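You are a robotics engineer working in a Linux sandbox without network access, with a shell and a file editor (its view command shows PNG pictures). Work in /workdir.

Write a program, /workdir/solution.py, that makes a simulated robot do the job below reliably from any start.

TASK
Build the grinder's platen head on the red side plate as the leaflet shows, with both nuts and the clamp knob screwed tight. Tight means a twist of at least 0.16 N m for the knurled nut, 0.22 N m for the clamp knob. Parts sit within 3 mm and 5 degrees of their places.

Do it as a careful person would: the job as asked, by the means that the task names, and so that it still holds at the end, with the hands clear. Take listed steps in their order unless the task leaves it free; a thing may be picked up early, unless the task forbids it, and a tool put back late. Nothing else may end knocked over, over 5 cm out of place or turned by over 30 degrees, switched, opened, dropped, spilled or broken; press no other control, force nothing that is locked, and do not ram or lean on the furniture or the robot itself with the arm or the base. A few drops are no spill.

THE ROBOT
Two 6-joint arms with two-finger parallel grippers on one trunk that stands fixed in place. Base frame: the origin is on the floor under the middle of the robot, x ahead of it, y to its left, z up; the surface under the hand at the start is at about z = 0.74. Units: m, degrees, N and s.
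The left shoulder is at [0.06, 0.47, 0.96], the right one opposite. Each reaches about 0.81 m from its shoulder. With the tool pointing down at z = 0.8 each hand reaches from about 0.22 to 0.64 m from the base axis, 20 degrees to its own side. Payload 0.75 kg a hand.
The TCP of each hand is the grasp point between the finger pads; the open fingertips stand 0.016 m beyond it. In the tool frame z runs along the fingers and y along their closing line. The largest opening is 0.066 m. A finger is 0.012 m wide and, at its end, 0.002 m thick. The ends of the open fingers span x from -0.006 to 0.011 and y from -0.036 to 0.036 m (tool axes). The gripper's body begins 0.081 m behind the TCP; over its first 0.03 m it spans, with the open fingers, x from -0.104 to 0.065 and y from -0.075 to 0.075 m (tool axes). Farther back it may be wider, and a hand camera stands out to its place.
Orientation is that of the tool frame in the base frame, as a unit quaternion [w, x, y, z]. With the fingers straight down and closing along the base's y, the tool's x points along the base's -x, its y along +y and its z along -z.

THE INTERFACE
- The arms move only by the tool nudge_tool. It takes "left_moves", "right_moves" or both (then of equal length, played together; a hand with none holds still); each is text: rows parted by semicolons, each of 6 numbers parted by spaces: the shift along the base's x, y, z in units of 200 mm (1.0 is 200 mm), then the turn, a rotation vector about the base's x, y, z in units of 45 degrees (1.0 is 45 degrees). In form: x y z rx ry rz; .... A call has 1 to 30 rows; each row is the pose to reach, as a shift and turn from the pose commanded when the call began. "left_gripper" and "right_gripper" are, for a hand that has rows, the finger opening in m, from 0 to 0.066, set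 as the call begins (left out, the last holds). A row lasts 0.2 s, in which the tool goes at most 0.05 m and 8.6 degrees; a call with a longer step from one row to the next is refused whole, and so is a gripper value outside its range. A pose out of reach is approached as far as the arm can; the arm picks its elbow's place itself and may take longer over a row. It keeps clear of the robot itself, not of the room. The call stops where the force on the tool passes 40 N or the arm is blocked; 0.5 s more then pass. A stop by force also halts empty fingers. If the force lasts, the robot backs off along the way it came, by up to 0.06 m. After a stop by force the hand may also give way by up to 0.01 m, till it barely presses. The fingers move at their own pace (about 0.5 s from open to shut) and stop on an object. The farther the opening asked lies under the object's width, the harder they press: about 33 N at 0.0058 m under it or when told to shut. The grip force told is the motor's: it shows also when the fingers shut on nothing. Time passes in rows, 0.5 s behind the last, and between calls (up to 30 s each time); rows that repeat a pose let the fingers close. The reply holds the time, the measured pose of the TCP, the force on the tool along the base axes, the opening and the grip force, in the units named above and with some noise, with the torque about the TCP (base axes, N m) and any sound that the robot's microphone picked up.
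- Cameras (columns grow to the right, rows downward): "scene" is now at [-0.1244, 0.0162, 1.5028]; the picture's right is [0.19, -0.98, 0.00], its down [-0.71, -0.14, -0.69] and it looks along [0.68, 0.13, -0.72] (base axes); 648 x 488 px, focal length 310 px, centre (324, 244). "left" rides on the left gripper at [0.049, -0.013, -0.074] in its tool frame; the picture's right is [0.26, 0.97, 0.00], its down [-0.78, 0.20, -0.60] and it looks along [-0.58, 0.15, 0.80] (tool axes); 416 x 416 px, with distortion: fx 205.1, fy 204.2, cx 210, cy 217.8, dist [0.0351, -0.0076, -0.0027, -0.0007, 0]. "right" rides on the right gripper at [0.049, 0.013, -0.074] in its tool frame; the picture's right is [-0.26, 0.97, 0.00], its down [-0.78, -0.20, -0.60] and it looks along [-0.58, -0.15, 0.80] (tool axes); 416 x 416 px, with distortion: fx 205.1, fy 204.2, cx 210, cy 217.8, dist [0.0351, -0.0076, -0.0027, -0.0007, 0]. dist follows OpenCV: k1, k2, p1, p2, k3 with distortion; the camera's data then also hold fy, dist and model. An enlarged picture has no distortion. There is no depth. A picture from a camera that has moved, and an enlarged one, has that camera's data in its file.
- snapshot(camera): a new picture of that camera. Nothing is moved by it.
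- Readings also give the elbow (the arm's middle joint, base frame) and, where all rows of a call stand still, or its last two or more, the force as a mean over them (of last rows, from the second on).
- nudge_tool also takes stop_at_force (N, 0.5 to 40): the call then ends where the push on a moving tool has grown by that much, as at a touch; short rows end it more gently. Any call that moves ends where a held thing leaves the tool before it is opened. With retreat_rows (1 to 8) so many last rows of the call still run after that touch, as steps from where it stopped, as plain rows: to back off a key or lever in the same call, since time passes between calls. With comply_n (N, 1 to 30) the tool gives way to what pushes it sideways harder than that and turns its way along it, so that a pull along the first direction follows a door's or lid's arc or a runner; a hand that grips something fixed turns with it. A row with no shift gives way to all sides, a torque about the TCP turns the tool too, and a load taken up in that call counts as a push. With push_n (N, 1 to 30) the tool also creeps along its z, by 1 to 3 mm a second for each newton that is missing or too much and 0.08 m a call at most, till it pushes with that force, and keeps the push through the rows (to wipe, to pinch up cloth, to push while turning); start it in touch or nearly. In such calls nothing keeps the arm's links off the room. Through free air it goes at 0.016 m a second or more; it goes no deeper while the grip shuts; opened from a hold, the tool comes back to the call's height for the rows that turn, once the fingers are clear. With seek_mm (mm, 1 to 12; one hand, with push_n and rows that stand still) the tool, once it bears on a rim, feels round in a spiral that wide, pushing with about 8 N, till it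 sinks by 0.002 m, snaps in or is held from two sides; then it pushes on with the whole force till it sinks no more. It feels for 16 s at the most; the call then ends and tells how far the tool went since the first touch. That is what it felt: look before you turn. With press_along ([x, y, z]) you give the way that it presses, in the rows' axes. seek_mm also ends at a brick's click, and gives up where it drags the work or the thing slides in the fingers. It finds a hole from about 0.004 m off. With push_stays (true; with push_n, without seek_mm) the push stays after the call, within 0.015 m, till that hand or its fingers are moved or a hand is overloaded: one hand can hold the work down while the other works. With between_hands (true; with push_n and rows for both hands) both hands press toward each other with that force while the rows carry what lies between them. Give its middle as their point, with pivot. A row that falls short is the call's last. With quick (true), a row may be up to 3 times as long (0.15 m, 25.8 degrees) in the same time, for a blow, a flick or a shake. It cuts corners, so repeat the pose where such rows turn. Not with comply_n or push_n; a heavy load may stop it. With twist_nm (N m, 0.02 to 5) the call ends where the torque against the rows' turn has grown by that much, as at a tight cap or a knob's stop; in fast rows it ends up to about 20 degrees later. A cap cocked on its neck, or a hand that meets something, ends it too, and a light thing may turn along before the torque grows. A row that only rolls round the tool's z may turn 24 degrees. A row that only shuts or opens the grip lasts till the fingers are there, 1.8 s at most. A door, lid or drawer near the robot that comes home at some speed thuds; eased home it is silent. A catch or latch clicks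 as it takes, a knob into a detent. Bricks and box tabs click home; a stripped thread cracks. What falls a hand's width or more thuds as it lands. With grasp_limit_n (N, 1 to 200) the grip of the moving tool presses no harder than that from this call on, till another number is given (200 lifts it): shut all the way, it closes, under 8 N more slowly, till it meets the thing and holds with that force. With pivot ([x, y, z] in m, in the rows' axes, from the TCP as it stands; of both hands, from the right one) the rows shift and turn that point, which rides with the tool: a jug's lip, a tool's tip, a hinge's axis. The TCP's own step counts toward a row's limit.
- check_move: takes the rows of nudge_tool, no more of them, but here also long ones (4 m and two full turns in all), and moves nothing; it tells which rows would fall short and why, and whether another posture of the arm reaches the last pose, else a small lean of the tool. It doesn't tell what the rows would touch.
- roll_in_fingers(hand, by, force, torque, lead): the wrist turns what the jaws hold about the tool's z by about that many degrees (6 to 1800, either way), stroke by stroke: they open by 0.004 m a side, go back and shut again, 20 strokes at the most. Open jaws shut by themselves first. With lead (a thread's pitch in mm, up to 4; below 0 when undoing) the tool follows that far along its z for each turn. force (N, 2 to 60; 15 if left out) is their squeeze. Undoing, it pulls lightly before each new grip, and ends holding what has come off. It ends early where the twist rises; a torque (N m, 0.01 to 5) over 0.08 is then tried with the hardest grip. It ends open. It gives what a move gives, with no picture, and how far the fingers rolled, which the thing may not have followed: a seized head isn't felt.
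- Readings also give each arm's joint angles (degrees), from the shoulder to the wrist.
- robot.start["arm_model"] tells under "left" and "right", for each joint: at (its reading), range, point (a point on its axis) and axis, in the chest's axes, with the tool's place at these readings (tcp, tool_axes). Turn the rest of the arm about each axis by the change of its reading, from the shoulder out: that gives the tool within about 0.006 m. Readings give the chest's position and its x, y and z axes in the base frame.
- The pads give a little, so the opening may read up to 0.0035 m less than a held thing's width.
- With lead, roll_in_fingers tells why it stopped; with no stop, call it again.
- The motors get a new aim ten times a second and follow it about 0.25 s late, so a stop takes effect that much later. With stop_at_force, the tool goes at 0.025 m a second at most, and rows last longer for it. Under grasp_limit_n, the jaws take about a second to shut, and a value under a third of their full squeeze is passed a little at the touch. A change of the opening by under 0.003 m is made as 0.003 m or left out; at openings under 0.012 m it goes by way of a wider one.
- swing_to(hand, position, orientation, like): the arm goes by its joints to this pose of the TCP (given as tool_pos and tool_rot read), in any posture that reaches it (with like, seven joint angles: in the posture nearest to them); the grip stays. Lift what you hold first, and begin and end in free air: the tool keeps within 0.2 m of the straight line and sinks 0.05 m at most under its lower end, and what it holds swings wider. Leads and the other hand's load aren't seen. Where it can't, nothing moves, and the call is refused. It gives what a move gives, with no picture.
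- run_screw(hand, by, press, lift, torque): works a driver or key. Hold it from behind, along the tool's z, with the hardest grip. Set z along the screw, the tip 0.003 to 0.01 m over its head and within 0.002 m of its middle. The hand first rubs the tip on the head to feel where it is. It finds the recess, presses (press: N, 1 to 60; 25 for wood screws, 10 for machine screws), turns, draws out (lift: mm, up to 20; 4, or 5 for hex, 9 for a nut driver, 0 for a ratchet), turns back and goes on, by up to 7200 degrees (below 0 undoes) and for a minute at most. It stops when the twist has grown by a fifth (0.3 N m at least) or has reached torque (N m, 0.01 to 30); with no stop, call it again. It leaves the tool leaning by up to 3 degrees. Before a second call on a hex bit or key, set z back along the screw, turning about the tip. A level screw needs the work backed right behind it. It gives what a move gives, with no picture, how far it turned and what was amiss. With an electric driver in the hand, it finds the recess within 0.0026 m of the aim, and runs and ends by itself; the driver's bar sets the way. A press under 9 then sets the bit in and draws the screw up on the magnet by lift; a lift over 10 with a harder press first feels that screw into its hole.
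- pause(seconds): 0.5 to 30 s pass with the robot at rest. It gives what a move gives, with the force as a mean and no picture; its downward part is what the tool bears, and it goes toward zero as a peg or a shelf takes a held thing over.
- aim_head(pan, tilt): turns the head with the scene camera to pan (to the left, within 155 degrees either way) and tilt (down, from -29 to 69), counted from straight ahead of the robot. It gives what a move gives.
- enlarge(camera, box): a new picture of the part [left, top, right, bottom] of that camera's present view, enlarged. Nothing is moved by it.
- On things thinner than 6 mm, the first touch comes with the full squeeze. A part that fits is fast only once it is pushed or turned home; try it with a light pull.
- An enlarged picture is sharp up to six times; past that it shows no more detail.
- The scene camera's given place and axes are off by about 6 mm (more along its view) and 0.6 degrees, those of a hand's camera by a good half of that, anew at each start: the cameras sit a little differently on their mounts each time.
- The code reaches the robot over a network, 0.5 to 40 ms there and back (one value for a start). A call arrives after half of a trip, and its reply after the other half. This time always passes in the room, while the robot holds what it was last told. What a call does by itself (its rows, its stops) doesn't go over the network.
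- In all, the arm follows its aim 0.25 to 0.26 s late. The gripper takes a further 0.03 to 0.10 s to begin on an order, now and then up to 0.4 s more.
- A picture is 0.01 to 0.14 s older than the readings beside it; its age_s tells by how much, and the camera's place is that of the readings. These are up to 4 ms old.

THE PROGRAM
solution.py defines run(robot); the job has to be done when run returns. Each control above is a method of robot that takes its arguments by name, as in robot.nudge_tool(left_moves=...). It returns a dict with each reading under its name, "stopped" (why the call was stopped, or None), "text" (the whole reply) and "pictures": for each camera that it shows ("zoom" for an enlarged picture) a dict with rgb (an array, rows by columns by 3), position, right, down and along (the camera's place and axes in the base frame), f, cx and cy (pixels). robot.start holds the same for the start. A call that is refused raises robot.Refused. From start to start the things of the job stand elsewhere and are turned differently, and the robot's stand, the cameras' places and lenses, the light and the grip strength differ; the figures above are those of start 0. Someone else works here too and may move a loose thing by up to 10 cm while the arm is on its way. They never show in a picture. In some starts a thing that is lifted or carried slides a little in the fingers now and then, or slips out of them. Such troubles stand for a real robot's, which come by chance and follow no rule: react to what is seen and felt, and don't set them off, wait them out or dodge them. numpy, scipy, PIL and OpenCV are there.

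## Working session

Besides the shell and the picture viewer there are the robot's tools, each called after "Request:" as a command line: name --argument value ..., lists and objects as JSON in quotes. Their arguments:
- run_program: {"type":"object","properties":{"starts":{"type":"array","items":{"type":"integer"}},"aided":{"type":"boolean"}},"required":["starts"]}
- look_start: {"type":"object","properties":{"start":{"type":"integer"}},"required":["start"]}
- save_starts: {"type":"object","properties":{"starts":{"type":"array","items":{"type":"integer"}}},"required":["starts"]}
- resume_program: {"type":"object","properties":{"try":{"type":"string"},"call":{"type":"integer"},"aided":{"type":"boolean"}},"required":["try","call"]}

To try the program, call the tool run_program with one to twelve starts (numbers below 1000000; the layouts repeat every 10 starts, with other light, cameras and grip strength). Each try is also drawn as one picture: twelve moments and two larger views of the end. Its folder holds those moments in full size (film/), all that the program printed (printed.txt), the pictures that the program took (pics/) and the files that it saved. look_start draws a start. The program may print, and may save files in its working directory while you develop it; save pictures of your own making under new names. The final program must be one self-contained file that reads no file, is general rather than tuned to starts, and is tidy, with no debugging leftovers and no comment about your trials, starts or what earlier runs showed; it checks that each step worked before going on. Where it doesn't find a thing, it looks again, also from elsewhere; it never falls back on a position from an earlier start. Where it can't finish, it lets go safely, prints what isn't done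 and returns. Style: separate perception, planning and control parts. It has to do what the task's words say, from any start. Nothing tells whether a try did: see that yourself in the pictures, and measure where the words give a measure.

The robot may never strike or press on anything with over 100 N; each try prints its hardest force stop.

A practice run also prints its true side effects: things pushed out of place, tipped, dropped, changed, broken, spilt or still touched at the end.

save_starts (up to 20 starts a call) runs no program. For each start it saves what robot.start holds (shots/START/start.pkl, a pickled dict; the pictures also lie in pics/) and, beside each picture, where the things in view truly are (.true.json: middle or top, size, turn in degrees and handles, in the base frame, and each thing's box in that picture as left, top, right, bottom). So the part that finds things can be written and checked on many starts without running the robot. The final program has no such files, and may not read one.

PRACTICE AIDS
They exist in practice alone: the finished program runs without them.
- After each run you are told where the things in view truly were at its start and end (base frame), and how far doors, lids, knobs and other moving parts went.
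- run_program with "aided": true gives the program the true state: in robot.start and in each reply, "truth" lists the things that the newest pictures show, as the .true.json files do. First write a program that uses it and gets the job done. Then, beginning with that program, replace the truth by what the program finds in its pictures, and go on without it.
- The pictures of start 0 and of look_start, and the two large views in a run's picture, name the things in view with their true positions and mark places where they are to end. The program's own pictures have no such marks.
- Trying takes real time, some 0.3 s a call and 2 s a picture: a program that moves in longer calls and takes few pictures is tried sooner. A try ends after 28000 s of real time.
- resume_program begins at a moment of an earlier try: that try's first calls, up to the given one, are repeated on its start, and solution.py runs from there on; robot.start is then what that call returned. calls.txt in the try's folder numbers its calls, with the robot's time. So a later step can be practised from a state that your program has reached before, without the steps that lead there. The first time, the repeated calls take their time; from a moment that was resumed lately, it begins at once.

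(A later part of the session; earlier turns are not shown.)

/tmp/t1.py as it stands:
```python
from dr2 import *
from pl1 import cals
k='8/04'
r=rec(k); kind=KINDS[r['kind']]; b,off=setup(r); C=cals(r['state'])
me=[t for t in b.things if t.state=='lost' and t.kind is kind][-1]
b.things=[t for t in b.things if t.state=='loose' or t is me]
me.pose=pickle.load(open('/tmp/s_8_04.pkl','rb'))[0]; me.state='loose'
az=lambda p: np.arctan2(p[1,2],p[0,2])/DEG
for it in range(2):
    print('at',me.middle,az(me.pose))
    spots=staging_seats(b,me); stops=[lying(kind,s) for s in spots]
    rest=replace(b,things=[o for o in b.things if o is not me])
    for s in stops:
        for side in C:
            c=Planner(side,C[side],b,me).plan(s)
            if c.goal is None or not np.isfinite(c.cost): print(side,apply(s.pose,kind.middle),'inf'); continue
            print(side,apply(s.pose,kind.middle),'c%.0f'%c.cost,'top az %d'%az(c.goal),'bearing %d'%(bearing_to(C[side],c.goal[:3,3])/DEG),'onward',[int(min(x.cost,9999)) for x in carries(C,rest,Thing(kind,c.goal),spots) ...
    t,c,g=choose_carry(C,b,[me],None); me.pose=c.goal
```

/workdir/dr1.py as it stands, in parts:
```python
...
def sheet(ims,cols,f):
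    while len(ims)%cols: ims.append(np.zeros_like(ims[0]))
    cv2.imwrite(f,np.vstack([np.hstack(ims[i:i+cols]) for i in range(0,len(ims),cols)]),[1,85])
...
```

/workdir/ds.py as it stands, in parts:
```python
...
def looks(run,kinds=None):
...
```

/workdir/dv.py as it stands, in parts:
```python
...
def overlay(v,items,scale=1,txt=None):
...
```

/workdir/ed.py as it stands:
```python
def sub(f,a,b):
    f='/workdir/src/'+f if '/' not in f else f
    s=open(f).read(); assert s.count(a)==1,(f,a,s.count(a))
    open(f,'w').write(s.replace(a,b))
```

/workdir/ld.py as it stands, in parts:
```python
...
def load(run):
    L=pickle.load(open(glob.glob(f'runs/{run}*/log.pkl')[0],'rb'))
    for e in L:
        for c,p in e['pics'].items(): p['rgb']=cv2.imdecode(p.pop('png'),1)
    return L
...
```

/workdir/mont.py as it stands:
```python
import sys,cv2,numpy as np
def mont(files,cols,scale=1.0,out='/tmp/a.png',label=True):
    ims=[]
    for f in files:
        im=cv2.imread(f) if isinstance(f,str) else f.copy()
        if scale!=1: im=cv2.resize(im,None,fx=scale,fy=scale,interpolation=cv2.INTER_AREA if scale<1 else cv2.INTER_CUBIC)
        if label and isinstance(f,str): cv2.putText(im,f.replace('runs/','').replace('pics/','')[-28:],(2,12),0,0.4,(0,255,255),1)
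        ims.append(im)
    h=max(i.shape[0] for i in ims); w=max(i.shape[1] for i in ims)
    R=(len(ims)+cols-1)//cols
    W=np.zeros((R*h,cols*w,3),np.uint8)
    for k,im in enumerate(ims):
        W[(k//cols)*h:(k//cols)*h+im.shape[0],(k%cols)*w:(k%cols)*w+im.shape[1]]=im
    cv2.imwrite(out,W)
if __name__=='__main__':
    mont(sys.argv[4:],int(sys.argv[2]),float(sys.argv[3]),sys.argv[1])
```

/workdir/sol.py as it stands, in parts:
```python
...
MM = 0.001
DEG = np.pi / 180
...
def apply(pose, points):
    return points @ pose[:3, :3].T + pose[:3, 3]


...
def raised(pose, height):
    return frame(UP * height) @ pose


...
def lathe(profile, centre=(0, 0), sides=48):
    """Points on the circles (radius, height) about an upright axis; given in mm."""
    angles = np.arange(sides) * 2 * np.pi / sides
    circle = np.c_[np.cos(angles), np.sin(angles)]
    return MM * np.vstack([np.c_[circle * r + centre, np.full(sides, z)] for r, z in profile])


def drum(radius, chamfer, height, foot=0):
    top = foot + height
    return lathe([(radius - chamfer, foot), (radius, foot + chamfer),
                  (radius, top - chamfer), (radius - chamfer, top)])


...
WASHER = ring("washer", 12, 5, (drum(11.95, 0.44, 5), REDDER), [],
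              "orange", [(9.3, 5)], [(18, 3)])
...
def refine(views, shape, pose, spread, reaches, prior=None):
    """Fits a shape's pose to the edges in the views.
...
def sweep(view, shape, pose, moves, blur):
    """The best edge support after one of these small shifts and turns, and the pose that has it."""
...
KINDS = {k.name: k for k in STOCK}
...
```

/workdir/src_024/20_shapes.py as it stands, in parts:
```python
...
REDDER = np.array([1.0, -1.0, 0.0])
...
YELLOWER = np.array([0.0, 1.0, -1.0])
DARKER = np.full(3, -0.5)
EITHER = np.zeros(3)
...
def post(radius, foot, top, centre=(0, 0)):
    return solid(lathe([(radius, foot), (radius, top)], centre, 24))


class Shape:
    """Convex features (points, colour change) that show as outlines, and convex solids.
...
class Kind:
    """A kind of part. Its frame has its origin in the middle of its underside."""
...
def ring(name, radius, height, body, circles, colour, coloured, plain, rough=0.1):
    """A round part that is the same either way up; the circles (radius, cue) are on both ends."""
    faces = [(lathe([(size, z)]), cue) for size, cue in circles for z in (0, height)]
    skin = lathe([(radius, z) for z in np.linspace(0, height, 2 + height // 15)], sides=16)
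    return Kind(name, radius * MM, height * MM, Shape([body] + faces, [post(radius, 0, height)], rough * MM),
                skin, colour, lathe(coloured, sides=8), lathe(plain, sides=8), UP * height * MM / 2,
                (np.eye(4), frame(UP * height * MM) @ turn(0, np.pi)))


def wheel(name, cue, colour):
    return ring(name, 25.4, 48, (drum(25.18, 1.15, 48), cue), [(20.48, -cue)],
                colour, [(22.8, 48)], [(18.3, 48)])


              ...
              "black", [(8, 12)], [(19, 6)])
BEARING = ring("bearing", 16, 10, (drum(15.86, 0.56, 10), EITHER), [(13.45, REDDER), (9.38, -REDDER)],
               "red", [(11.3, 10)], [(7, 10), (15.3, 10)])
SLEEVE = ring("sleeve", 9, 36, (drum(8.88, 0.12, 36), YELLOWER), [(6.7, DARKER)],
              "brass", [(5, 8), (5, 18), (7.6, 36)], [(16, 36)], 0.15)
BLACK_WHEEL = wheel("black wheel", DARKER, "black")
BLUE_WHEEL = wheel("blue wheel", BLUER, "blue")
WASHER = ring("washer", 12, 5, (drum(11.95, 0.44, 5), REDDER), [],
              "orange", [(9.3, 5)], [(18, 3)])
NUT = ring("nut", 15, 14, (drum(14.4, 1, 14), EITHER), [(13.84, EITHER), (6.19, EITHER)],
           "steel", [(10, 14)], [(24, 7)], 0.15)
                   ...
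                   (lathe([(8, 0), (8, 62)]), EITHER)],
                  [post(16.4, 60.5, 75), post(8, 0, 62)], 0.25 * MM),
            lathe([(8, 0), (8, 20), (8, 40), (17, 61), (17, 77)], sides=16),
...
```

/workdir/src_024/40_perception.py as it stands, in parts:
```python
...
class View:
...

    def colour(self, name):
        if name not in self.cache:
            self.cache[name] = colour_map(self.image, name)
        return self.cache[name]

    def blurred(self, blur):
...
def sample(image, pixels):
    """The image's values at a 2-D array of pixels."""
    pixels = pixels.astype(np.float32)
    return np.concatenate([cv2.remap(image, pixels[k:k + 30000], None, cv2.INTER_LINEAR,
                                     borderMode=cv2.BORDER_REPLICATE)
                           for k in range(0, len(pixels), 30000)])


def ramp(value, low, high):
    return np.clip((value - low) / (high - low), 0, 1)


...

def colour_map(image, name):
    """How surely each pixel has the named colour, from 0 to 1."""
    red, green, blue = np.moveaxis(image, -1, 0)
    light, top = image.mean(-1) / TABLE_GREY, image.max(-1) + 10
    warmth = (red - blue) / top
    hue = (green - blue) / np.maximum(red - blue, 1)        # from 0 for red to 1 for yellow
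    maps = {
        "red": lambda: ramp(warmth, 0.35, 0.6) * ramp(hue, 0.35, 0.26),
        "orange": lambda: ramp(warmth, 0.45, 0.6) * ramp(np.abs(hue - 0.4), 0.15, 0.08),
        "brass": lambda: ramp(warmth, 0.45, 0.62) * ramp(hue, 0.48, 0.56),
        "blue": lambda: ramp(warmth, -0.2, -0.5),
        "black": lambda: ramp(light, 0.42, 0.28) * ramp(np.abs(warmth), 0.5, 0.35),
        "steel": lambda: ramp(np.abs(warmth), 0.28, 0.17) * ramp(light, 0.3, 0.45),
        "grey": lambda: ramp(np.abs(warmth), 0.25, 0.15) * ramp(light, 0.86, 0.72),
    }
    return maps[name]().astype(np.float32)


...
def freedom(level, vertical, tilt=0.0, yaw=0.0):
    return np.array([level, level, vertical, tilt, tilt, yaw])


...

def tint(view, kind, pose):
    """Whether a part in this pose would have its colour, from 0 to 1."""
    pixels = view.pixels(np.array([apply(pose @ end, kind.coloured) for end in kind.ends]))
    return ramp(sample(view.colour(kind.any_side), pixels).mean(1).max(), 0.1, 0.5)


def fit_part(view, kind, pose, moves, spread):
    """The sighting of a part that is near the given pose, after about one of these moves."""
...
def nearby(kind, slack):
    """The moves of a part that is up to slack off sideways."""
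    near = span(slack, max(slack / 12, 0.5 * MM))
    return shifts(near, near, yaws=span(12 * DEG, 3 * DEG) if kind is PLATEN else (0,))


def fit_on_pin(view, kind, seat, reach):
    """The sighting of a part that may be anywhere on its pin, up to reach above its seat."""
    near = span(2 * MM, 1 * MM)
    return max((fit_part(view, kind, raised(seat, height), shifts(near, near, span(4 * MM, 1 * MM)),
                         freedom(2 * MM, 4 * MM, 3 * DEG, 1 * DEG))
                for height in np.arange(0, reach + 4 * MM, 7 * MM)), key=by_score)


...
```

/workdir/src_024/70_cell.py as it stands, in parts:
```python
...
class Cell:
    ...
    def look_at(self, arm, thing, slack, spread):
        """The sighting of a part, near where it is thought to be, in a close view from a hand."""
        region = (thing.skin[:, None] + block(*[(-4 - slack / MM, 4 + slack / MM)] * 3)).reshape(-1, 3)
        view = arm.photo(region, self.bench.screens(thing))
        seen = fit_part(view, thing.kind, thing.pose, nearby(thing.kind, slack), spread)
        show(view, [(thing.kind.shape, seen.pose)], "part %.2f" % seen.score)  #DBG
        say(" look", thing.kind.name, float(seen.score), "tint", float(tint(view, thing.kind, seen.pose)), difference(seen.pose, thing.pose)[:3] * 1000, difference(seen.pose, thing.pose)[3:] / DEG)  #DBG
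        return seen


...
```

```bash
cd /workdir; cat ds.py; echo -----; cat t1.py; echo -----; cat t2.py; echo ----; cat dv.py; ls /tmp/D.pkl; cat ed.py; cat an9.py; ls runs | tail -15
```

```text
# data set of close looks from a run: (start, call, kind, what, view, pose, logged score)
from dv import *
import re,os
def looks(run,kinds=None):
    for d in sorted(glob.glob('runs/%s_start*'%run)):
        LG=pickle.load(open(d+'/log.pkl','rb')); st=pickle.load(open(sorted(glob.glob(d+'/ck*.pkl'))[0],'rb'))
        Z=dict(zip([int(l.split()[0]) for l in open(d+'/calls.txt') if 'enlarge' in l],sorted((f[:-4] for f in glob.glob(d+'/pics/*zoom.png')),key=lambda f:int(os.path.basename(f).split('_')[0]))))
        lines={}; side=None; phase=None
        for l in open(d+'/log.txt'):
            m=re.match(r'(\d+) CARRY (.*) (left|right) cost',l)
            if m: side=m.group(3); phase='pick'
            if 'gripped' in l: phase='hand'
            if ' lower ' in l or 'stroke ' in l and 'CARRY' not in l: phase='seat'
            if ' fix ' in l and phase=='seat' and False: pass
            m=re.match(r'(\d+)  look (.*) ([\d.]+) tint ([\d.]+)',l)
            if m: lines[int(m.group(1))]=(m.group(2),float(m.group(3)),float(m.group(4)),side,phase)
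        for n in LG:
            if n['what']=='view' and n['tag'].startswith('part') and n['call'] in lines and 'pin' not in n['tag']:
                name,score,t,side,phase=lines[n['call']]
                if kinds and name not in kinds: continue
                p=pic(Z[n['call']]) if n['call'] in Z else None
                if p is None: continue
                v=View(p,st['arms'][side]['cam']['gains']); v.eye=n['eye']; v.screens=n['screens']
                assert abs(v.focal-n['focal'])<1e-3,(d,n['call'])
                yield d[-3:],n['call'],KINDS[name],phase,v,n['poses'][0],score
if __name__=='__main__':
    R={}
    for s,call,kind,phase,v,pose,score in looks('024'):
        fit=refine([v],kind.shape,pose,freedom(1e-5,1e-5),(2,))
        if fit.quality<.4 or fit.count<15: continue
        px=v.pixels(apply(pose,kind.coloured)); c=sample(v.image,px[None])[0]
        vis=~hidden(v.eye[:3,3],apply(pose,kind.coloured),v.screens,0)
        c=np.median(c[vis] if vis.any() else c,0); top=c.max()+10
        R.setdefault(kind.name,[]).append((c.mean()/170,(c[0]-c[2])/top,(c[1]-c[2])/max(c[0]-c[2],1),fit.quality,float(tint(v,kind,pose)),int(s),call,phase))
    pickle.dump(R,open('/tmp/R.pkl','wb'))
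    for k,L in R.items():
        A=np.array([x[:5] for x in L]); print(k,len(L))
        for q in (0,2,50,98,100): print('   ',q,np.percentile(A,q,axis=0))
        print('    low q',[(x[5],x[6],x[7],round(x[3],2)) for x in sorted(L,key=lambda x:x[3])[:6]])
-----
from dv import *
import multiprocessing as mp,itertools
cv2.setNumThreads(1)
D=pickle.load(open('/tmp/D.pkl','rb'))
def mk(d):
    v=View(dict(rgb=d[4],right=[1,0,0],down=[0,1,0],along=[0,0,1],position=[0,0,0],f=d[7],cx=0,cy=0)); v.image,v.eye,v.centre,v.screens=d[5],d[6],d[8],d[9]; return v
S=[(d,mk(d)) for d in D if d[2]=='sleeve'][::2]
def shape(R,c,r1,r2,dz,cue,top):
    F=[(drum(R,c,36),cue)]+[(lathe([(r2,z)]),DARKER) for z in (dz,36-dz)]
    if r1: F+=[(lathe([(r1,z)]),EITHER) for z in (0,36)]
    if top: F+=[(lathe([(top,z)]),EITHER) for z in (0,36)]
    return Shape(F,[post(9,1,35)],.1*MM)
def ev(p):
    sh=SLEEVE.shape if p is None else shape(*p[:5],{'Y':YELLOWER,'E':EITHER}[p[5]],p[6]); Q=[];Z=[]
    for d,v in S:
        f=refine([v],sh,d[10],freedom(2*MM,3*MM,1.5*DEG*(d[3]!='pick'),0),(6,4,3,2.5,2)); Q.append(f.quality)
        if d[3]=='seat': Z.append(f.pose[2,3]-.818)
    return p,np.round([np.mean(Q),np.percentile(Q,5),min(Q),np.mean(Z)*1e3,np.std(Z)*1e3],2)
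P=[None]+[(R,c,r1,r2,dz,cue,0) for R,c in ((8.95,.5),) for r1 in (0,7.3) for r2,dz in ((6.1,1.2),(6.2,1.0)) for cue in 'YE']+[(R,c,7.3,6.1,1.2,'E',0) for R,c in ((8.85,.5),(9.0,.6),(8.95,.3))]+[(8.95,.5,r,6.1,1.2,'E',0) for r in (7.15,7.45)]
for r in mp.Pool(2).imap(ev,P): print(*r,flush=True)
-----
from dv import *
import multiprocessing as mp,itertools
cv2.setNumThreads(1)
D=pickle.load(open('/tmp/D.pkl','rb'))
def mk(d):
    v=View(dict(rgb=d[4],right=[1,0,0],down=[0,1,0],along=[0,0,1],position=[0,0,0],f=d[7],cx=0,cy=0)); v.image,v.eye,v.centre,v.screens=d[5],d[6],d[8],d[9]; return v
S=[(d,mk(d)) for d in D if d[2]=='sleeve']
def shape(R,c,r1,r2,dz,cue,top):
    F=[(drum(R,c,36),cue)]+[(lathe([(r2,z)]),DARKER) for z in (dz,36-dz)]
    if r1: F+=[(lathe([(r1,z)]),EITHER) for z in (0,36)]
    if top: F+=[(lathe([(top,z)]),EITHER) for z in (0,36)]
    return Shape(F,[post(9,1,35)],.1*MM)
def ev(p):
    sh=SLEEVE.shape if p is None else shape(*p[:5],{'Y':YELLOWER,'E':EITHER}[p[5]],p[6]); Q=[];Z=[]
    for d,v in S:
        f=refine([v],sh,d[10],freedom(2*MM,3*MM,1.5*DEG*(d[3]!='pick'),0),(6,4,3,2.5,2)); Q.append(f.quality)
        if d[3]=='seat': Z.append(f.pose[2,3]-.818)
    return p,np.round([np.mean(Q),np.percentile(Q,5),min(Q),np.mean(Z)*1e3,np.std(Z)*1e3],2)

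from dr1 import sheet
sh=shape(9.0,.5,7.25,6.2,1.0,EITHER,0); SLEEVE.shape=sh; R=[]
for d,v in S:
    seen=fit_part(v,SLEEVE,d[10],nearby(SLEEVE,3*MM),freedom(2*MM,3*MM,1.5*DEG*(d[3]!='pick'),0)); R.append((seen.score,d,v,seen.pose))
R.sort(key=first); print(np.round([r[0] for r in R[:20]],2),np.mean([r[0] for r in R]))
sheet([cv2.resize(overlay(v,[(sh,p)],1,'%s %d %s %.2f'%(d[0],d[1],d[3],q)),(350,350)) for q,d,v,p in R[:8]],4,'/tmp/a.jpg')
----
from sol import *
from mont import mont
import json,glob,pickle
from PIL import Image
np.set_printoptions(suppress=True,precision=2,linewidth=220)
def pic(f):
    j=json.load(open(f+'.json')); j['rgb']=np.array(Image.open(f+'.png').convert('RGB')); return j
def overlay(v,items,scale=1,txt=None):
    im=cv2.resize(v.rgb[...,::-1],None,fx=scale,fy=scale,interpolation=cv2.INTER_CUBIC)
    for shape,pose in items:
        e=visible_edges(v,shape,pose)
        if len(e.points)==0: continue
        px=v.pixels(apply(pose,e.points)); o,w=edge_offsets(v,px,e,2)
        for u,g in zip(px,(abs(o)<1.2)&(w>.2)): cv2.circle(im,tuple(int(a) for a in np.round(((u+.5)*scale-.5)*8)),6,(0,255,0) if g else (255,0,255),-1,cv2.LINE_AA,3)
    if txt is not None: cv2.putText(im,str(txt),(2,14),0,0.5,(0,255,255),1)
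    return im
KN={'short spacer':SPACER,'sealed bearing':BEARING,'distance sleeve':SLEEVE,'rubber tyred wheel':BLACK_WHEEL,'blue idler wheel':BLUE_WHEEL,'thrust washer':WASHER,'knurled nut':NUT,'clamp knob':KNOB,'flat platen':PLATEN}
/tmp/D.pkl
def sub(f,a,b):
    f='/workdir/src/'+f if '/' not in f else f
    s=open(f).read(); assert s.count(a)==1,(f,a,s.count(a))
    open(f,'w').write(s.replace(a,b))
import re,glob,sys,numpy as np
np.set_printoptions(suppress=True,precision=1,linewidth=200)
def vec(s): return np.array([float(x) for x in re.findall(r'-?\d+\.\d+|-?\d+',s)])
R={}
for f in sorted(glob.glob('runs/%s_start*/log.txt'%sys.argv[1])):
    cur=None
    for l in open(f):
        if 'CARRY' in l:
            m=re.match(r'\d+ CARRY (.*) (left|right) cost',l); kind,side=m.groups(); to=vec(l.split(' to ')[1].split(']')[0])
            a=np.arctan2(to[1]-(470 if side=='left' else -470),to[0]-60); rot=np.array([[np.cos(a),np.sin(a),0],[-np.sin(a),np.cos(a),0],[0,0,1]]); cur=None
        elif 'at entry' in l:
            cur=dict(f=f[14:17],call=l.split()[0],entry=rot@vec(l.split('[')[1]),low=[]); R.setdefault(kind,[]).append(cur)
        elif ' lower ' in l and cur is not None: cur['low'].append(rot@vec(l.split('[')[1].split(']')[0]))
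for k,L in R.items():
    E=np.array([c['entry'] for c in L]); F=np.array([c['low'][0] for c in L]); Z=np.array([c['low'][-1] for c in L])
    print('%-12s n%2d'%(k,len(L)),'entry',E.mean(0),E.std(0),'first',F.mean(0),F.std(0),'last',Z.mean(0),Z.std(0))
    print('     worst first',[(c['f'],c['call'],c['low'][0].round(1).tolist()) for c in sorted(L,key=lambda c:-np.hypot(*c['low'][0][:2]))[:3]])
if len(sys.argv)>2:
    for c in R[sys.argv[2]]:
        if len(c['low'])<=int(sys.argv[3]): print(c['f'],c['call'],' '.join(str(x.round(1).tolist()).replace(' ','') for x in c['low']))
023_start205
023_start206
023_start207
023_start208
023_start209
024_start300
024_start301
024_start302
024_start303
024_start304
024_start305
024_start306
024_start307
024_start308
024_start309
```

```bash
cd /workdir; cat > t3.py <<'EOF'
from dv import *
R=pickle.load(open('/tmp/R.pkl','rb'))
for k,L in R.items():
    A=np.array([x[:5] for x in L]); print(k,len(L))
    for q in (0,2,50,98,100): print('   ',q,np.percentile(A,q,axis=0))
D=pickle.load(open('/tmp/D.pkl','rb')); print(len(D),D[0][:4],set(d[2] for d in D))
EOF
python3 t3.py; cat dr1.py; cat dr2.py
```

```text
spacer 112
    0 [ 0.04 -0.06 -3.3   0.87  1.  ]
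    2 [ 0.04 -0.03 -2.56  0.9   1.  ]
    50 [0.1  0.14 0.33 1.   1.  ]
    98 [0.29 0.33 0.56 1.   1.  ]
    100 [0.31 0.35 0.7  1.   1.  ]
bearing 233
    0 [0.13 0.52 0.04 0.64 1.  ]
    2 [0.15 0.58 0.06 0.89 1.  ]
    50 [0.25 0.85 0.14 0.98 1.  ]
    98 [0.44 0.91 0.2  1.   1.  ]
    100 [0.5  0.93 0.21 1.   1.  ]
sleeve 134
    0 [0.4  0.49 0.52 0.43 0.33]
    2 [0.41 0.59 0.53 0.52 0.89]
    50 [0.51 0.75 0.65 0.77 1.  ]
    98 [0.65 0.92 0.7  0.92 1.  ]
    100 [0.7  0.93 0.71 0.96 1.  ]
black wheel 102
    0 [ 0.07 -0.11 -2.03  0.44  1.  ]
    2 [ 0.07 -0.06 -1.72  0.47  1.  ]
    50 [0.14 0.05 0.36 0.96 1.  ]
    98 [0.23 0.17 0.74 1.   1.  ]
    100 [0.26 0.22 0.78 1.   1.  ]
blue wheel 45
    0 [  0.15  -0.9  -49.48   0.92   1.  ]
    2 [  0.17  -0.89 -47.98   0.92   1.  ]
    50 [  0.25  -0.85 -34.49   0.97   1.  ]
    98 [  0.3   -0.52 -23.97   0.99   1.  ]
    100 [  0.31  -0.45 -21.91   0.99   1.  ]
washer 99
    0 [0.2  0.29 0.11 0.41 0.07]
    2 [0.23 0.38 0.31 0.54 0.46]
    50 [0.39 0.8  0.41 0.99 1.  ]
    98 [0.96 0.89 0.46 1.   1.  ]
    100 [1.02 0.9  0.47 1.   1.  ]
nut 175
    0 [ 0.4  -0.04 -7.87  0.62  0.  ]
    2 [ 0.44 -0.02 -3.67  0.77  0.15]
    50 [0.62 0.11 0.49 0.95 1.  ]
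    98 [0.99 0.29 0.61 0.99 1.  ]
    100 [1.08 0.31 0.82 1.   1.  ]
platen 59
    0 [ 0.41 -0.06 -5.2   0.64  0.7 ]
    2 [ 0.43 -0.05 -4.93  0.69  0.76]
    50 [0.63 0.   0.31 0.94 1.  ]
    98 [0.93 0.09 2.01 0.99 1.  ]
    100 [0.96 0.14 2.39 0.99 1.  ]
clamp knob 81
    0 [ 0.07 -0.05 -3.35  0.51  1.  ]
    2 [ 0.08 -0.04 -1.19  0.6   1.  ]
    50 [0.13 0.2  0.45 0.9  1.  ]
    98 [0.22 0.31 0.56 0.98 1.  ]
    100 [0.35 0.35 0.59 0.98 1.  ]
215 ('300', 203, 'sleeve', 'pick') {'clamp knob', 'sleeve'}
from dv import *
import sys
def rec(k): return pickle.load(open('runs/023_start20%s/drop%s.pkl'%tuple(k.split('/')),'rb'))
def sheet(ims,cols,f):
    while len(ims)%cols: ims.append(np.zeros_like(ims[0]))
    cv2.imwrite(f,np.vstack([np.hstack(ims[i:i+cols]) for i in range(0,len(ims),cols)]),[1,85])
if __name__=='__main__':
    ims=[]
    for k in sys.argv[2:]:
        r=rec(k); v=[v for v in r['views'] if v['tag']==sys.argv[1]]
        im=cv2.resize(v[0]['rgb'][...,::-1],(270,270),interpolation=cv2.INTER_AREA) if v else np.zeros((270,270,3),np.uint8)
        cv2.putText(im,k,(2,14),0,0.5,(0,255,255),1); ims.append(im)
    sheet(ims,6,'/tmp/a.jpg')
from dr1 import *
import time,multiprocessing as mp
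cv2.setNumThreads(1)
def view_of(d,screens=None):
    v=View(dict(rgb=d['rgb'],right=d['eye'][:3,0],down=d['eye'][:3,1],along=d['eye'][:3,2],position=d['eye'][:3,3],f=d['focal'],cx=d['centre'][0]+.5,cy=d['centre'][1]+.5),d['gains'])
    v.screens=list(d['screens']); return v
def setup(r):
    st=r['state']; st['bench'].pop('pegs',None); b=unpack_bench(st)
    off=np.array([.49,.1*(b.plate[1,3]>.05),PLATE_TOP])-b.plate[:3,3]
    return b,off
def centre_of(kind,pose): return apply(pose,np.array([-0.0108*(kind is PLATEN),0,kind.height/2]))
def test(a):
    k,tag=a; r=rec(k); kind=KINDS[r['kind']]; m=r['me']; b,off=setup(r)
    D=[d for d in r['views'] if d['tag']==tag]
    if not D or not m: return None
    c=m['centre']-off; v=view_of(D[0]); t0=time.time()
    hand=v.screens[:4] if tag!='tile' else []
    v.screens=hand+[p for t in b.things if t.state!='lost' for p in t.solids]+PLATE.at(b.plate).solids
    S=sight_strays(v,kind,b,np.r_[c[:2],TABLE],{'close':.045,'tile':.25}.get(tag,.15),{'close':2}.get(tag,4))
    res=[(float(s.score),centre_of(kind,s.pose)-c,lean(s.pose)/DEG) for s in S]
    im=overlay(v,[(kind.shape,s.pose) for s in S[:1]]); im=cv2.resize(im,(300,300),interpolation=cv2.INTER_AREA)
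    cv2.putText(im,'%s %.2f'%(k,res[0][0] if res else 0),(2,14),0,0.5,(0,255,255),1)
    return k,kind.name,m,res,time.time()-t0,im
def keys(hard):
    K=[]
    for f in sorted(glob.glob('runs/023_start*/drop*.pkl')):
        k=f[16:17]+'/'+f[-6:-4]; m=rec(k)['me']
        if m and (not hard or m['tilt']%180>5 or m['foot_top_z'][0]>.78 or (abs(m['foot_top_z'][0]-.757)>.003 and int(k[-1])%2)): K.append(k)
    return K
if __name__=='__main__':
    tag=sys.argv[1]; K=sys.argv[2:] or keys(True)
    R=[x for x in mp.Pool(2).map(test,[(k,tag) for k in K],1) if x]
    bad=[];good=[];false=[]
    for k,n,m,res,dt,im in R:
        tt=min(m['tilt'],180-m['tilt']); tol=.008 if tag=='close' else .02
        ok=res and np.linalg.norm(res[0][1])<tol and (tag!='close' or abs(min(res[0][2],180-res[0][2])-tt)<8)
        false+=[(round(x[0],2),k,n[:5]) for x in res if np.linalg.norm(x[1])>.03]
        if ok: good.append((round(res[0][0],2),k,n[:5]))
        if not ok or res[0][0]<.6: bad.append(im); print(k,n,'t',m['tilt'],[('%.2f'%s,(e*1000).round().astype(int).tolist(),int(t)) for s,e,t in res[:2]])
    print(len(good),'of',len(R),'time',np.mean([x[4] for x in R]),'\nlowest',sorted(good)[:8],'\nfalse',sorted(false)[::-1][:6])
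    if bad: sheet(bad[:20],5,'/tmp/a.jpg')
```

```bash
cd /workdir; cat > /tmp/e1.py <<'EOF'
from ed import sub
sub('40_perception.py','''    def colour(self, name):
        if name not in self.cache:
            self.cache[name] = colour_map(self.image, name)
        return self.cache[name]
''','''    def colour(self, name, give=0.0):
        if (name, give) not in self.cache:
            self.cache[name, give] = colour_map(self.image, name, give)
        return self.cache[name, give]
''')
sub('40_perception.py','''def colour_map(image, name):
    """How surely each pixel has the named colour, from 0 to 1."""''','''def colour_map(image, name, give):
    """How surely each pixel has the named colour, from 0 to 1; give allows for what metal mirrors."""''')
sub('40_perception.py','''"orange": lambda: ramp(warmth, 0.45, 0.6) * ramp(np.abs(hue - 0.4), 0.15, 0.08),''','''"orange": lambda: ramp(warmth + give, 0.45, 0.6) * ramp(np.abs(hue - 0.4), 0.15, 0.08),''')
sub('40_perception.py','''ramp(warmth, 0.45, 0.62) * ramp(hue, 0.48, 0.56),''','''ramp(warmth, 0.45, 0.62) * ramp(hue + give, 0.48, 0.56),''')
sub('40_perception.py','''"steel": lambda: ramp(np.abs(warmth), 0.28, 0.17) * ramp(light, 0.3, 0.45),''','''"steel": lambda: ramp(np.abs(warmth) - give, 0.28, 0.17) * ramp(light, 0.3, 0.45),''')
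sub('40_perception.py','''def tint(view, kind, pose):
    """Whether a part in this pose would have its colour, from 0 to 1."""
    pixels = view.pixels(np.array([apply(pose @ end, kind.coloured) for end in kind.ends]))
    return ramp(sample(view.colour(kind.any_side), pixels).mean(1).max(), 0.1, 0.5)
''','''def tint(view, kind, pose):
    """Whether a part in this pose would have its colour, from 0 to 1."""
    pixels = view.pixels(np.array([apply(pose @ end, kind.coloured) for end in kind.ends]))
    strict, lenient = (ramp(sample(view.colour(kind.any_side, give), pixels).mean(1).max(), 0.1, 0.5)
                       for give in (0.0, 0.2))
    return max(strict, 0.8 * lenient)
''')
sub('20_shapes.py','''SLEEVE = ring("sleeve", 9, 36, (drum(8.88, 0.12, 36), YELLOWER), [(6.7, DARKER)],
              "brass", [(5, 8), (5, 18), (7.6, 36)], [(16, 36)], 0.15)''','''SLEEVE = ring("sleeve", 9, 36, (drum(9, 0.5, 36), EITHER), [(7.25, 0, EITHER), (6.2, 1, DARKER)],
              "brass", [(5, 8), (5, 18), (7.6, 36)], [(16, 36)])''')
sub('20_shapes.py','''    """A round part that is the same either way up; the circles (radius, cue) are on both ends."""
    faces = [(lathe([(size, z)]), cue) for size, cue in circles for z in (0, height)]
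    skin = lathe([(radius, z) for z in np.linspace(0, height, 2 + height // 15)], sides=16)
    return Kind(name, radius * MM, height * MM, Shape([body] + faces, [post(radius, 0, height)], rough * MM),
                skin, colour,''','''    """A round part that is the same either way up, with the circles (radius, depth, cue) at both ends."""
    faces = [(lathe([(size, z)]), cue) for size, depth, cue in circles for z in (depth, height - depth)]
    sunk = max((depth for _, depth, _ in circles), default=0)
    skin = lathe([(radius, z) for z in np.linspace(0, height, 2 + height // 15)], sides=16)
    return Kind(name, radius * MM, height * MM,
                Shape([body] + faces, [post(radius, sunk, height - sunk)], rough * MM),
                skin, colour,''')
sub('20_shapes.py','[(20.48, -cue)]','[(20.48, 0, -cue)]')
sub('20_shapes.py','''BEARING = ring("bearing", 16, 10, (drum(15.86, 0.56, 10), EITHER), [(13.45, REDDER), (9.38, -REDDER)],''','''BEARING = ring("bearing", 16, 10, (drum(15.86, 0.56, 10), EITHER), [(13.45, 0, REDDER), (9.38, 0, -REDDER)],''')
sub('20_shapes.py','[(13.84, EITHER), (6.19, EITHER)]','[(13.84, 0, EITHER), (6.19, 0, EITHER)]')
EOF
python3 /tmp/e1.py && python3 build.py && cat > t4.py <<'EOF'
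# all close looks of run 024 -> scores with the present code
from ds import *
from dr1 import sheet
import multiprocessing as mp,sys
cv2.setNumThreads(1)
rng=np.random.default_rng(0)
def one(kinds):
    out=[]
    for s,call,kind,phase,v,pose,score in looks('024',kinds):
        seen=fit_part(v,kind,pose,nearby(kind,3*MM),freedom(2*MM,3*MM,1.5*DEG*(phase!='pick'),2*DEG))
        t=float(tint(v,kind,seen.pose))
        out.append((kind.name,s,call,phase,score,float(seen.score),t,cv2.resize(overlay(v,[(kind.shape,seen.pose)],1,'%s %d %s %.2f t%.2f'%(s,call,phase,seen.score,t)),(300,300)) if seen.score<.66 else None))
    return out
K=sys.argv[1:] or list(KINDS)
R=sum(mp.Pool(2).map(one,[K[::2],K[1::2] or ['x']]),[])
for k in K:
    L=sorted([r for r in R if r[0]==k],key=lambda r:r[5])
    print(k,len(L),'mean %.2f'%np.mean([r[5] for r in L]),[(r[1],r[2],r[3][0],round(r[5],2),round(r[6],2)) for r in L[:7]])
ims=[r[7] for r in sorted(R,key=lambda r:r[5]) if r[7] is not None]
print(len(ims)); sheet(ims[:30],6,'/tmp/a.jpg')
EOF
time OMP_NUM_THREADS=1 python3 t4.py
```

```text
spacer 112 mean 0.99 [('300', 113, 'h', 0.87, 1.0), ('309', 64, 'h', 0.88, 1.0), ('309', 60, 'h', 0.9, 1.0), ('300', 85, 'h', 0.91, 1.0), ('301', 76, 's', 0.92, 1.0), ('300', 73, 's', 0.93, 1.0), ('307', 61, 'h', 0.93, 1.0)]
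bearing 233 mean 0.97 [('303', 381, 'p', 0.64, 1.0), ('309', 364, 'p', 0.66, 1.0), ('309', 361, 'p', 0.8, 1.0), ('303', 379, 'p', 0.82, 1.0), ('305', 164, 'h', 0.88, 1.0), ('309', 307, 'p', 0.88, 1.0), ('309', 109, 'p', 0.89, 1.0)]
sleeve 134 mean 0.89 [('300', 230, 'h', 0.5, 1.0), ('300', 282, 'p', 0.51, 1.0), ('305', 251, 'h', 0.54, 1.0), ('301', 294, 'h', 0.57, 1.0), ('301', 243, 'h', 0.59, 1.0), ('307', 185, 'h', 0.62, 1.0), ('300', 232, 'h', 0.62, 1.0)]
black wheel 102 mean 0.92 [('305', 379, 'p', 0.43, 1.0), ('305', 388, 'p', 0.44, 1.0), ('305', 365, 'p', 0.47, 1.0), ('305', 397, 'p', 0.49, 1.0), ('305', 405, 'p', 0.51, 1.0), ('305', 394, 'p', 0.52, 1.0), ('305', 356, 'p', 0.54, 1.0)]
blue wheel 47 mean 0.92 [('304', 260, 'p', 0.0, 0.37), ('308', 269, 'p', 0.0, 0.0), ('307', 285, 'h', 0.92, 1.0), ('302', 316, 'p', 0.92, 1.0), ('300', 369, 'h', 0.92, 1.0), ('304', 287, 'h', 0.93, 1.0), ('301', 364, 'h', 0.93, 1.0)]
washer 105 mean 0.86 [('301', 530, 'p', 0.0, 1.0), ('301', 651, 'p', 0.0, 1.0), ('301', 683, 'p', 0.0, 0.8), ('301', 718, 'p', 0.0, 1.0), ('301', 746, 'p', 0.0, 1.0), ('301', 470, 's', 0.21, 0.39), ('301', 472, 's', 0.22, 0.41)]
nut 175 mean 0.93 [('309', 458, 'p', 0.66, 1.0), ('300', 572, 's', 0.67, 1.0), ('309', 529, 'p', 0.71, 1.0), ('303', 447, 'p', 0.73, 0.8), ('307', 412, 'p', 0.74, 0.8), ('307', 481, 'p', 0.75, 0.8), ('307', 434, 'p', 0.75, 0.8)]
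platen 66 mean 0.82 [('309', 1179, 'p', 0.2, 1.0), ('309', 1116, 'p', 0.26, 1.0), ('309', 1204, 'p', 0.29, 1.0), ('309', 1136, 'p', 0.29, 1.0), ('309', 1063, 'p', 0.29, 1.0), ('309', 1018, 'p', 0.29, 1.0), ('309', 1043, 'p', 0.37, 1.0)]
clamp knob 81 mean 0.89 [('306', 929, 'h', 0.52, 1.0), ('306', 922, 'p', 0.59, 1.0), ('306', 933, 'h', 0.63, 1.0), ('306', 930, 'h', 0.67, 1.0), ('306', 920, 'p', 0.76, 1.0), ('307', 1147, 's', 0.83, 1.0), ('304', 1019, 's', 0.84, 1.0)]
45
real	0m33.242s
user	1m3.211s
sys	0m1.019s
```

View /tmp/a.jpg

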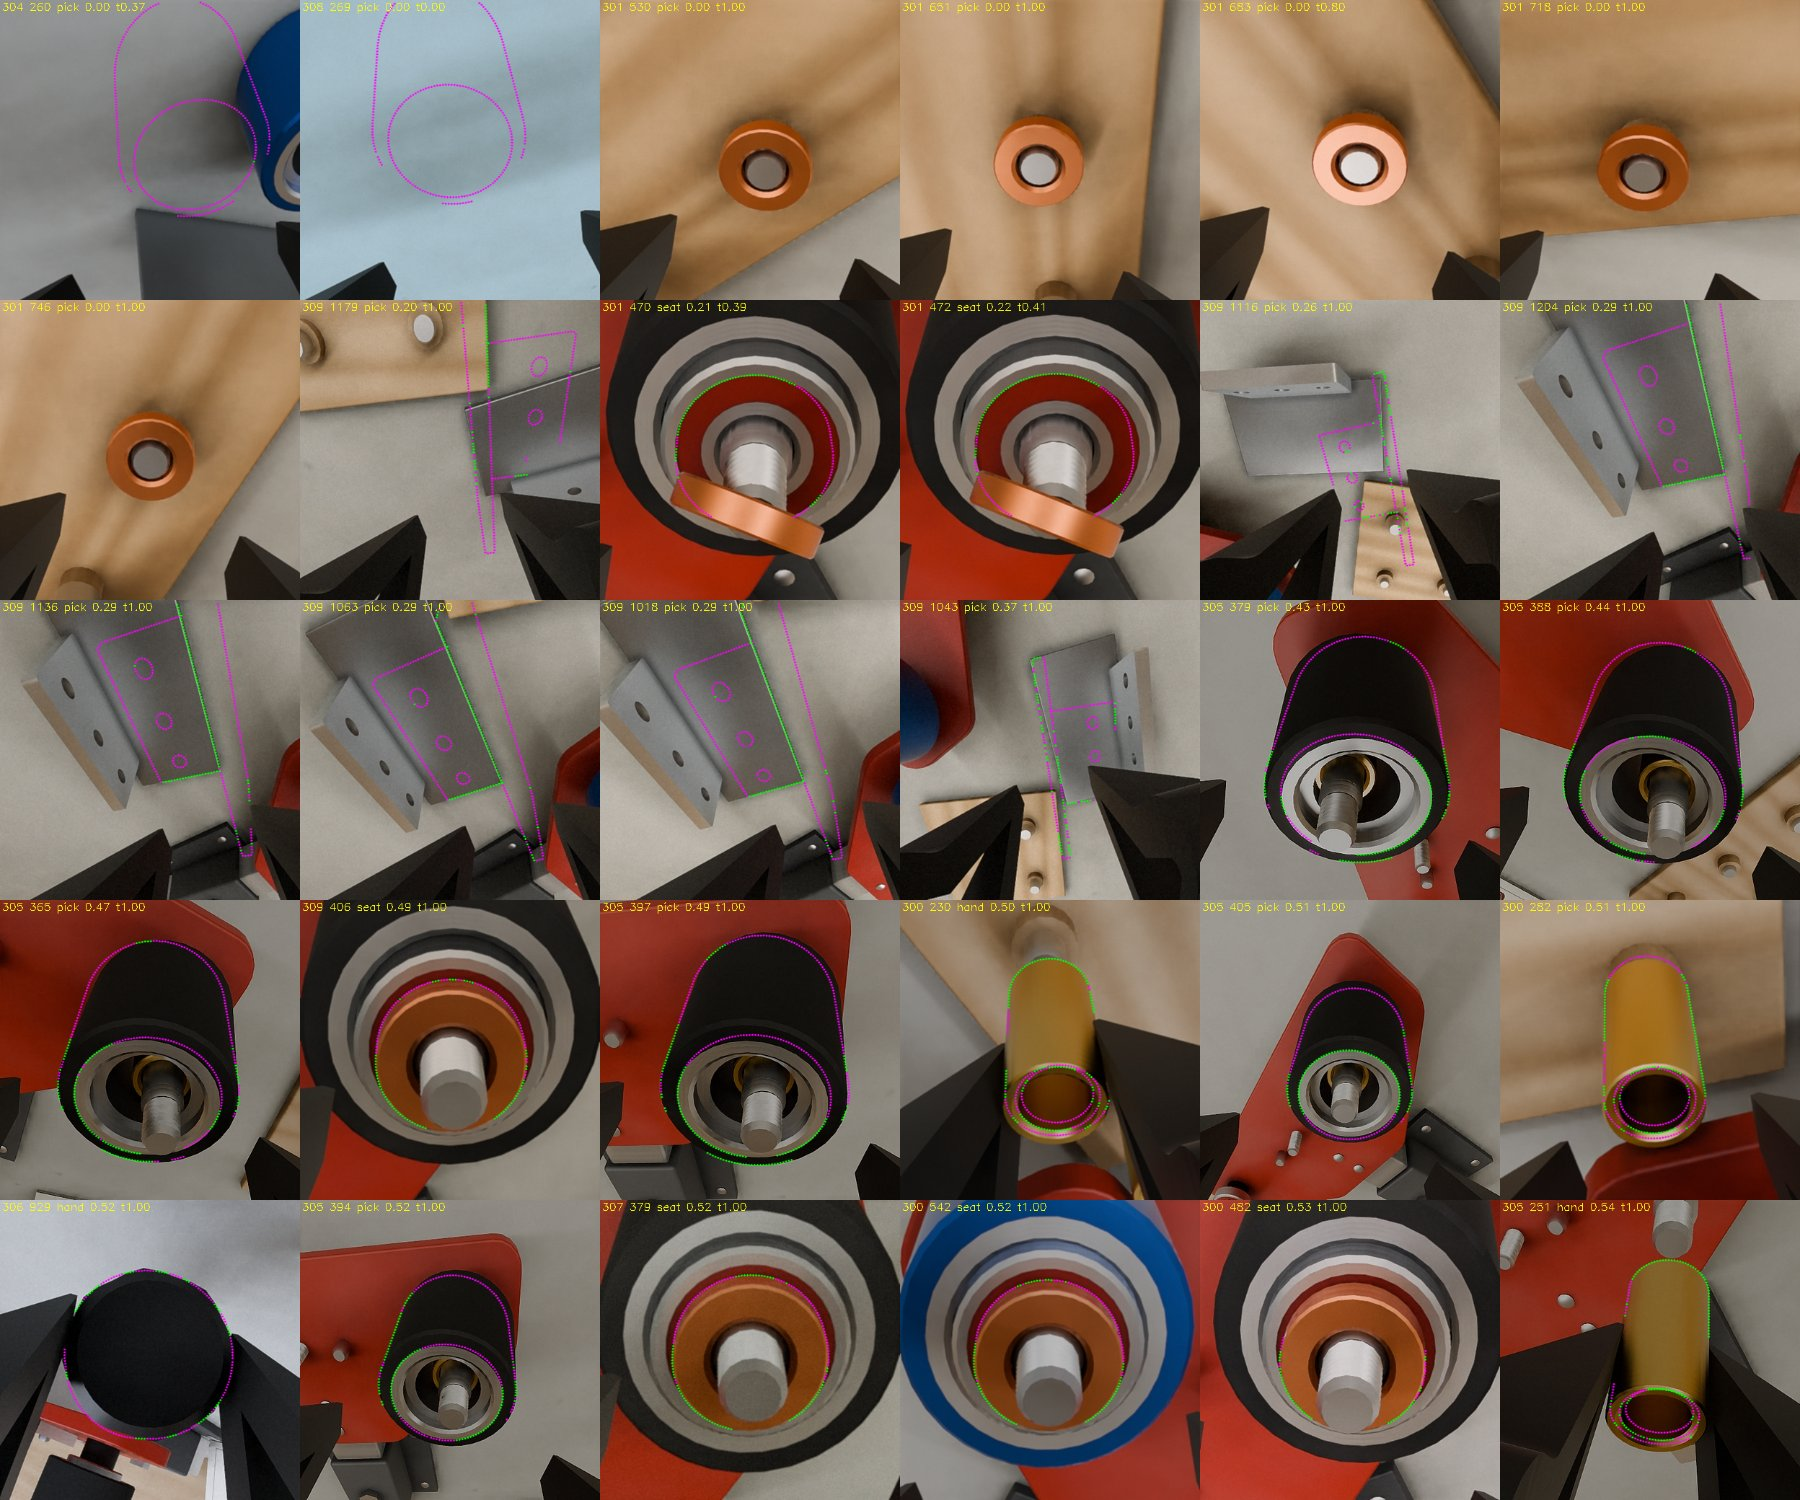

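```bash
cd /workdir; cat > t5.py <<'EOF'
from ds import *
import multiprocessing as mp,sys
cv2.setNumThreads(1)
S=[x for x in looks('024',['washer']) if not (x[0]=='301' and x[1]>460)]
def ev(p):
    sh=WASHER.shape if p is None else ring('w',12,5,(drum(p[0],p[1],5),{'R':REDDER,'E':EITHER}[p[2]]),[(r,d,{'D':DARKER,'E':EITHER}[c]) for r,d,c in p[3]],'orange',[(9,5)],[(9,5)]).shape
    Q={};Z=[];T=[]
    for s,call,kind,phase,v,pose,score in S:
        _,st=sweep(v,sh,pose,nearby(WASHER,3*MM),1.2)
        f=refine([v],sh,st,freedom(2*MM,3*MM,1.5*DEG*(phase!='pick'),0),(5.4,4.4,3.2,2.5,2)); Q.setdefault(phase,[]).append(f.quality)
        if phase=='seat': Z.append(f.pose[2,3]-.864)
    return p,{k:np.round([np.mean(q),min(q)],2).tolist() for k,q in Q.items()},np.round([np.mean(Z)*1e3,np.std(Z)*1e3],2)
P=[None,(11.95,.44,'E',[])]+[(11.95,.44,c,C) for c in 'RE' for C in ([(7.25,0,'E')],[(6.2,1,'D')],[(7.25,0,'E'),(6.2,1,'D')],[(11.5,0,'E'),(7.25,0,'E')],[(11.5,0,'E'),(7.25,0,'E'),(6.2,1,'D')],[(7.45,0,'E')],[(7.05,0,'E')])]
for r in mp.Pool(2).imap(ev,P): print(*r,flush=True)
EOF
time OMP_NUM_THREADS=1 python3 t5.py
```

```text
None {'pick': [0.99, 0.95], 'hand': [0.94, 0.7], 'seat': [0.75, 0.49]} [2.3  7.04]
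(11.95, 0.44, 'E', []) {'pick': [0.98, 0.91], 'hand': [1.0, 0.95], 'seat': [0.98, 0.81]} [2.09 7.03]
(11.95, 0.44, 'R', [(7.25, 0, 'E')]) {'pick': [0.94, 0.84], 'hand': [0.92, 0.72], 'seat': [0.84, 0.6]} [2.02 7.07]
(11.95, 0.44, 'R', [(6.2, 1, 'D')]) {'pick': [0.97, 0.77], 'hand': [0.68, 0.54], 'seat': [0.81, 0.62]} [2.32 7.05]
(11.95, 0.44, 'R', [(7.25, 0, 'E'), (6.2, 1, 'D')]) {'pick': [0.93, 0.82], 'hand': [0.75, 0.68], 'seat': [0.86, 0.55]} [2.08 7.08]
(11.95, 0.44, 'R', [(11.5, 0, 'E'), (7.25, 0, 'E')]) {'pick': [0.89, 0.73], 'hand': [0.91, 0.75], 'seat': [0.81, 0.58]} [3.36 6.82]
(11.95, 0.44, 'R', [(11.5, 0, 'E'), (7.25, 0, 'E'), (6.2, 1, 'D')]) {'pick': [0.89, 0.76], 'hand': [0.8, 0.71], 'seat': [0.81, 0.52]} [3.28 6.84]
(11.95, 0.44, 'R', [(7.45, 0, 'E')]) {'pick': [0.89, 0.77], 'hand': [0.85, 0.63], 'seat': [0.83, 0.54]} [1.5  7.26]
(11.95, 0.44, 'R', [(7.05, 0, 'E')]) {'pick': [0.93, 0.82], 'hand': [0.89, 0.68], 'seat': [0.74, 0.53]} [2.74 6.88]
(11.95, 0.44, 'E', [(7.25, 0, 'E')]) {'pick': [0.92, 0.84], 'hand': [0.95, 0.88], 'seat': [0.96, 0.58]} [1.99 7.08]
(11.95, 0.44, 'E', [(6.2, 1, 'D')]) {'pick': [0.96, 0.75], 'hand': [0.71, 0.59], 'seat': [0.96, 0.71]} [2.09 7.05]
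(11.95, 0.44, 'E', [(7.25, 0, 'E'), (6.2, 1, 'D')]) {'pick': [0.92, 0.81], 'hand': [0.77, 0.7], 'seat': [0.95, 0.56]} [2.   7.09]
(11.95, 0.44, 'E', [(11.5, 0, 'E'), (7.25, 0, 'E')]) {'pick': [0.88, 0.74], 'hand': [0.92, 0.82], 'seat': [0.92, 0.56]} [2.16 7.01]
(11.95, 0.44, 'E', [(11.5, 0, 'E'), (7.25, 0, 'E'), (6.2, 1, 'D')]) {'pick': [0.88, 0.76], 'hand': [0.81, 0.72], 'seat': [0.91, 0.55]} [2.26 7.08]
(11.95, 0.44, 'E', [(7.45, 0, 'E')]) {'pick': [0.88, 0.78], 'hand': [0.89, 0.8], 'seat': [0.9, 0.55]} [1.63 7.23]
(11.95, 0.44, 'E', [(7.05, 0, 'E')]) {'pick': [0.9, 0.74], 'hand': [0.91, 0.72], 'seat': [0.93, 0.63]} [2.3  6.97]
real	0m24.481s
user	0m43.389s
sys	0m0.386s
```

```bash
cd /workdir; cat > /tmp/e1.py <<'EOF'
from ed import sub
sub('20_shapes.py','(drum(11.95, 0.44, 5), REDDER)','(drum(11.95, 0.44, 5), EITHER)')
sub('40_perception.py','''def fit_on_pin(''','''def fit_close(view, kind, pose, slack, spread):
    """The sighting of a part in a close view, where it is up to slack off sideways and a little in height."""
    sightings = []
    for height in MM * np.array([0, 1.5, -1.5, 3, -3]):
        sightings.append(fit_part(view, kind, raised(pose, height), nearby(kind, slack), spread))
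        if sightings[-1].score > 0.85:
            break
    return max(sightings, key=by_score)


def fit_on_pin(''')
sub('70_cell.py','seen = fit_part(view, thing.kind, thing.pose, nearby(thing.kind, slack), spread)','seen = fit_close(view, thing.kind, thing.pose, slack, spread)')
sub('20_shapes.py','[post(16.4, 60.5, 75), post(8, 0, 62)], 0.25 * MM)','[post(16.4, 60.5, 75), post(8, 0, 62)], 0.4 * MM)')
sub('/workdir/t4.py','fit_part(v,kind,pose,nearby(kind,3*MM),','fit_close(v,kind,pose,3*MM,')
sub('/workdir/t4.py','seen.score<.66','seen.score<.72 and not (s=="301" and call>460 or s=="309" and call>1000 or s=="305" and call>340)')
EOF
python3 /tmp/e1.py && python3 build.py && time OMP_NUM_THREADS=1 python3 t4.py
```

```text
spacer 112 mean 0.99 [('300', 113, 'h', 0.87, 1.0), ('309', 64, 'h', 0.88, 1.0), ('309', 60, 'h', 0.9, 1.0), ('300', 85, 'h', 0.91, 1.0), ('301', 76, 's', 0.92, 1.0), ('300', 73, 's', 0.93, 1.0), ('307', 61, 'h', 0.93, 1.0)]
bearing 233 mean 0.97 [('303', 381, 'p', 0.66, 1.0), ('309', 364, 'p', 0.67, 1.0), ('309', 361, 'p', 0.8, 1.0), ('303', 379, 'p', 0.83, 1.0), ('305', 164, 'h', 0.88, 1.0), ('309', 307, 'p', 0.88, 1.0), ('309', 109, 'p', 0.89, 1.0)]
sleeve 134 mean 0.91 [('301', 211, 'h', 0.72, 1.0), ('301', 212, 'h', 0.74, 1.0), ('309', 184, 'h', 0.77, 1.0), ('300', 273, 's', 0.78, 0.8), ('304', 165, 'h', 0.78, 1.0), ('306', 157, 'h', 0.79, 1.0), ('300', 271, 's', 0.79, 0.8)]
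black wheel 102 mean 0.92 [('305', 379, 'p', 0.45, 1.0), ('305', 388, 'p', 0.47, 1.0), ('305', 365, 'p', 0.48, 1.0), ('305', 397, 'p', 0.5, 1.0), ('305', 375, 'p', 0.56, 1.0), ('305', 394, 'p', 0.56, 1.0), ('305', 363, 'p', 0.56, 1.0)]
blue wheel 47 mean 0.92 [('304', 260, 'p', 0.0, 0.37), ('308', 269, 'p', 0.0, 0.0), ('307', 285, 'h', 0.92, 1.0), ('302', 316, 'p', 0.92, 1.0), ('300', 369, 'h', 0.92, 1.0), ('304', 287, 'h', 0.93, 1.0), ('301', 364, 'h', 0.93, 1.0)]
washer 105 mean 0.93 [('301', 530, 'p', 0.0, 1.0), ('301', 683, 'p', 0.0, 0.8), ('301', 718, 'p', 0.0, 1.0), ('301', 746, 'p', 0.0, 1.0), ('301', 472, 's', 0.19, 0.3), ('301', 470, 's', 0.26, 0.43), ('302', 467, 'p', 0.74, 0.8)]
nut 175 mean 0.94 [('303', 447, 'p', 0.74, 0.8), ('307', 412, 'p', 0.74, 0.8), ('307', 481, 'p', 0.75, 0.8), ('307', 434, 'p', 0.75, 0.8), ('309', 506, 'p', 0.76, 0.8), ('303', 657, 'p', 0.77, 0.8), ('309', 433, 'p', 0.77, 0.8)]
platen 66 mean 0.82 [('309', 1179, 'p', 0.2, 1.0), ('309', 1116, 'p', 0.26, 1.0), ('309', 1136, 'p', 0.29, 1.0), ('309', 1063, 'p', 0.29, 1.0), ('309', 1204, 'p', 0.3, 1.0), ('309', 1018, 'p', 0.3, 1.0), ('309', 1043, 'p', 0.37, 1.0)]
clamp knob 81 mean 0.94 [('306', 929, 'h', 0.66, 1.0), ('306', 922, 'p', 0.69, 1.0), ('306', 930, 'h', 0.74, 1.0), ('306', 933, 'h', 0.78, 1.0), ('306', 920, 'p', 0.8, 1.0), ('306', 941, 'p', 0.87, 1.0), ('303', 955, 'p', 0.89, 1.0)]
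14
real	0m39.543s
user	1m14.193s
sys	0m1.098s
```

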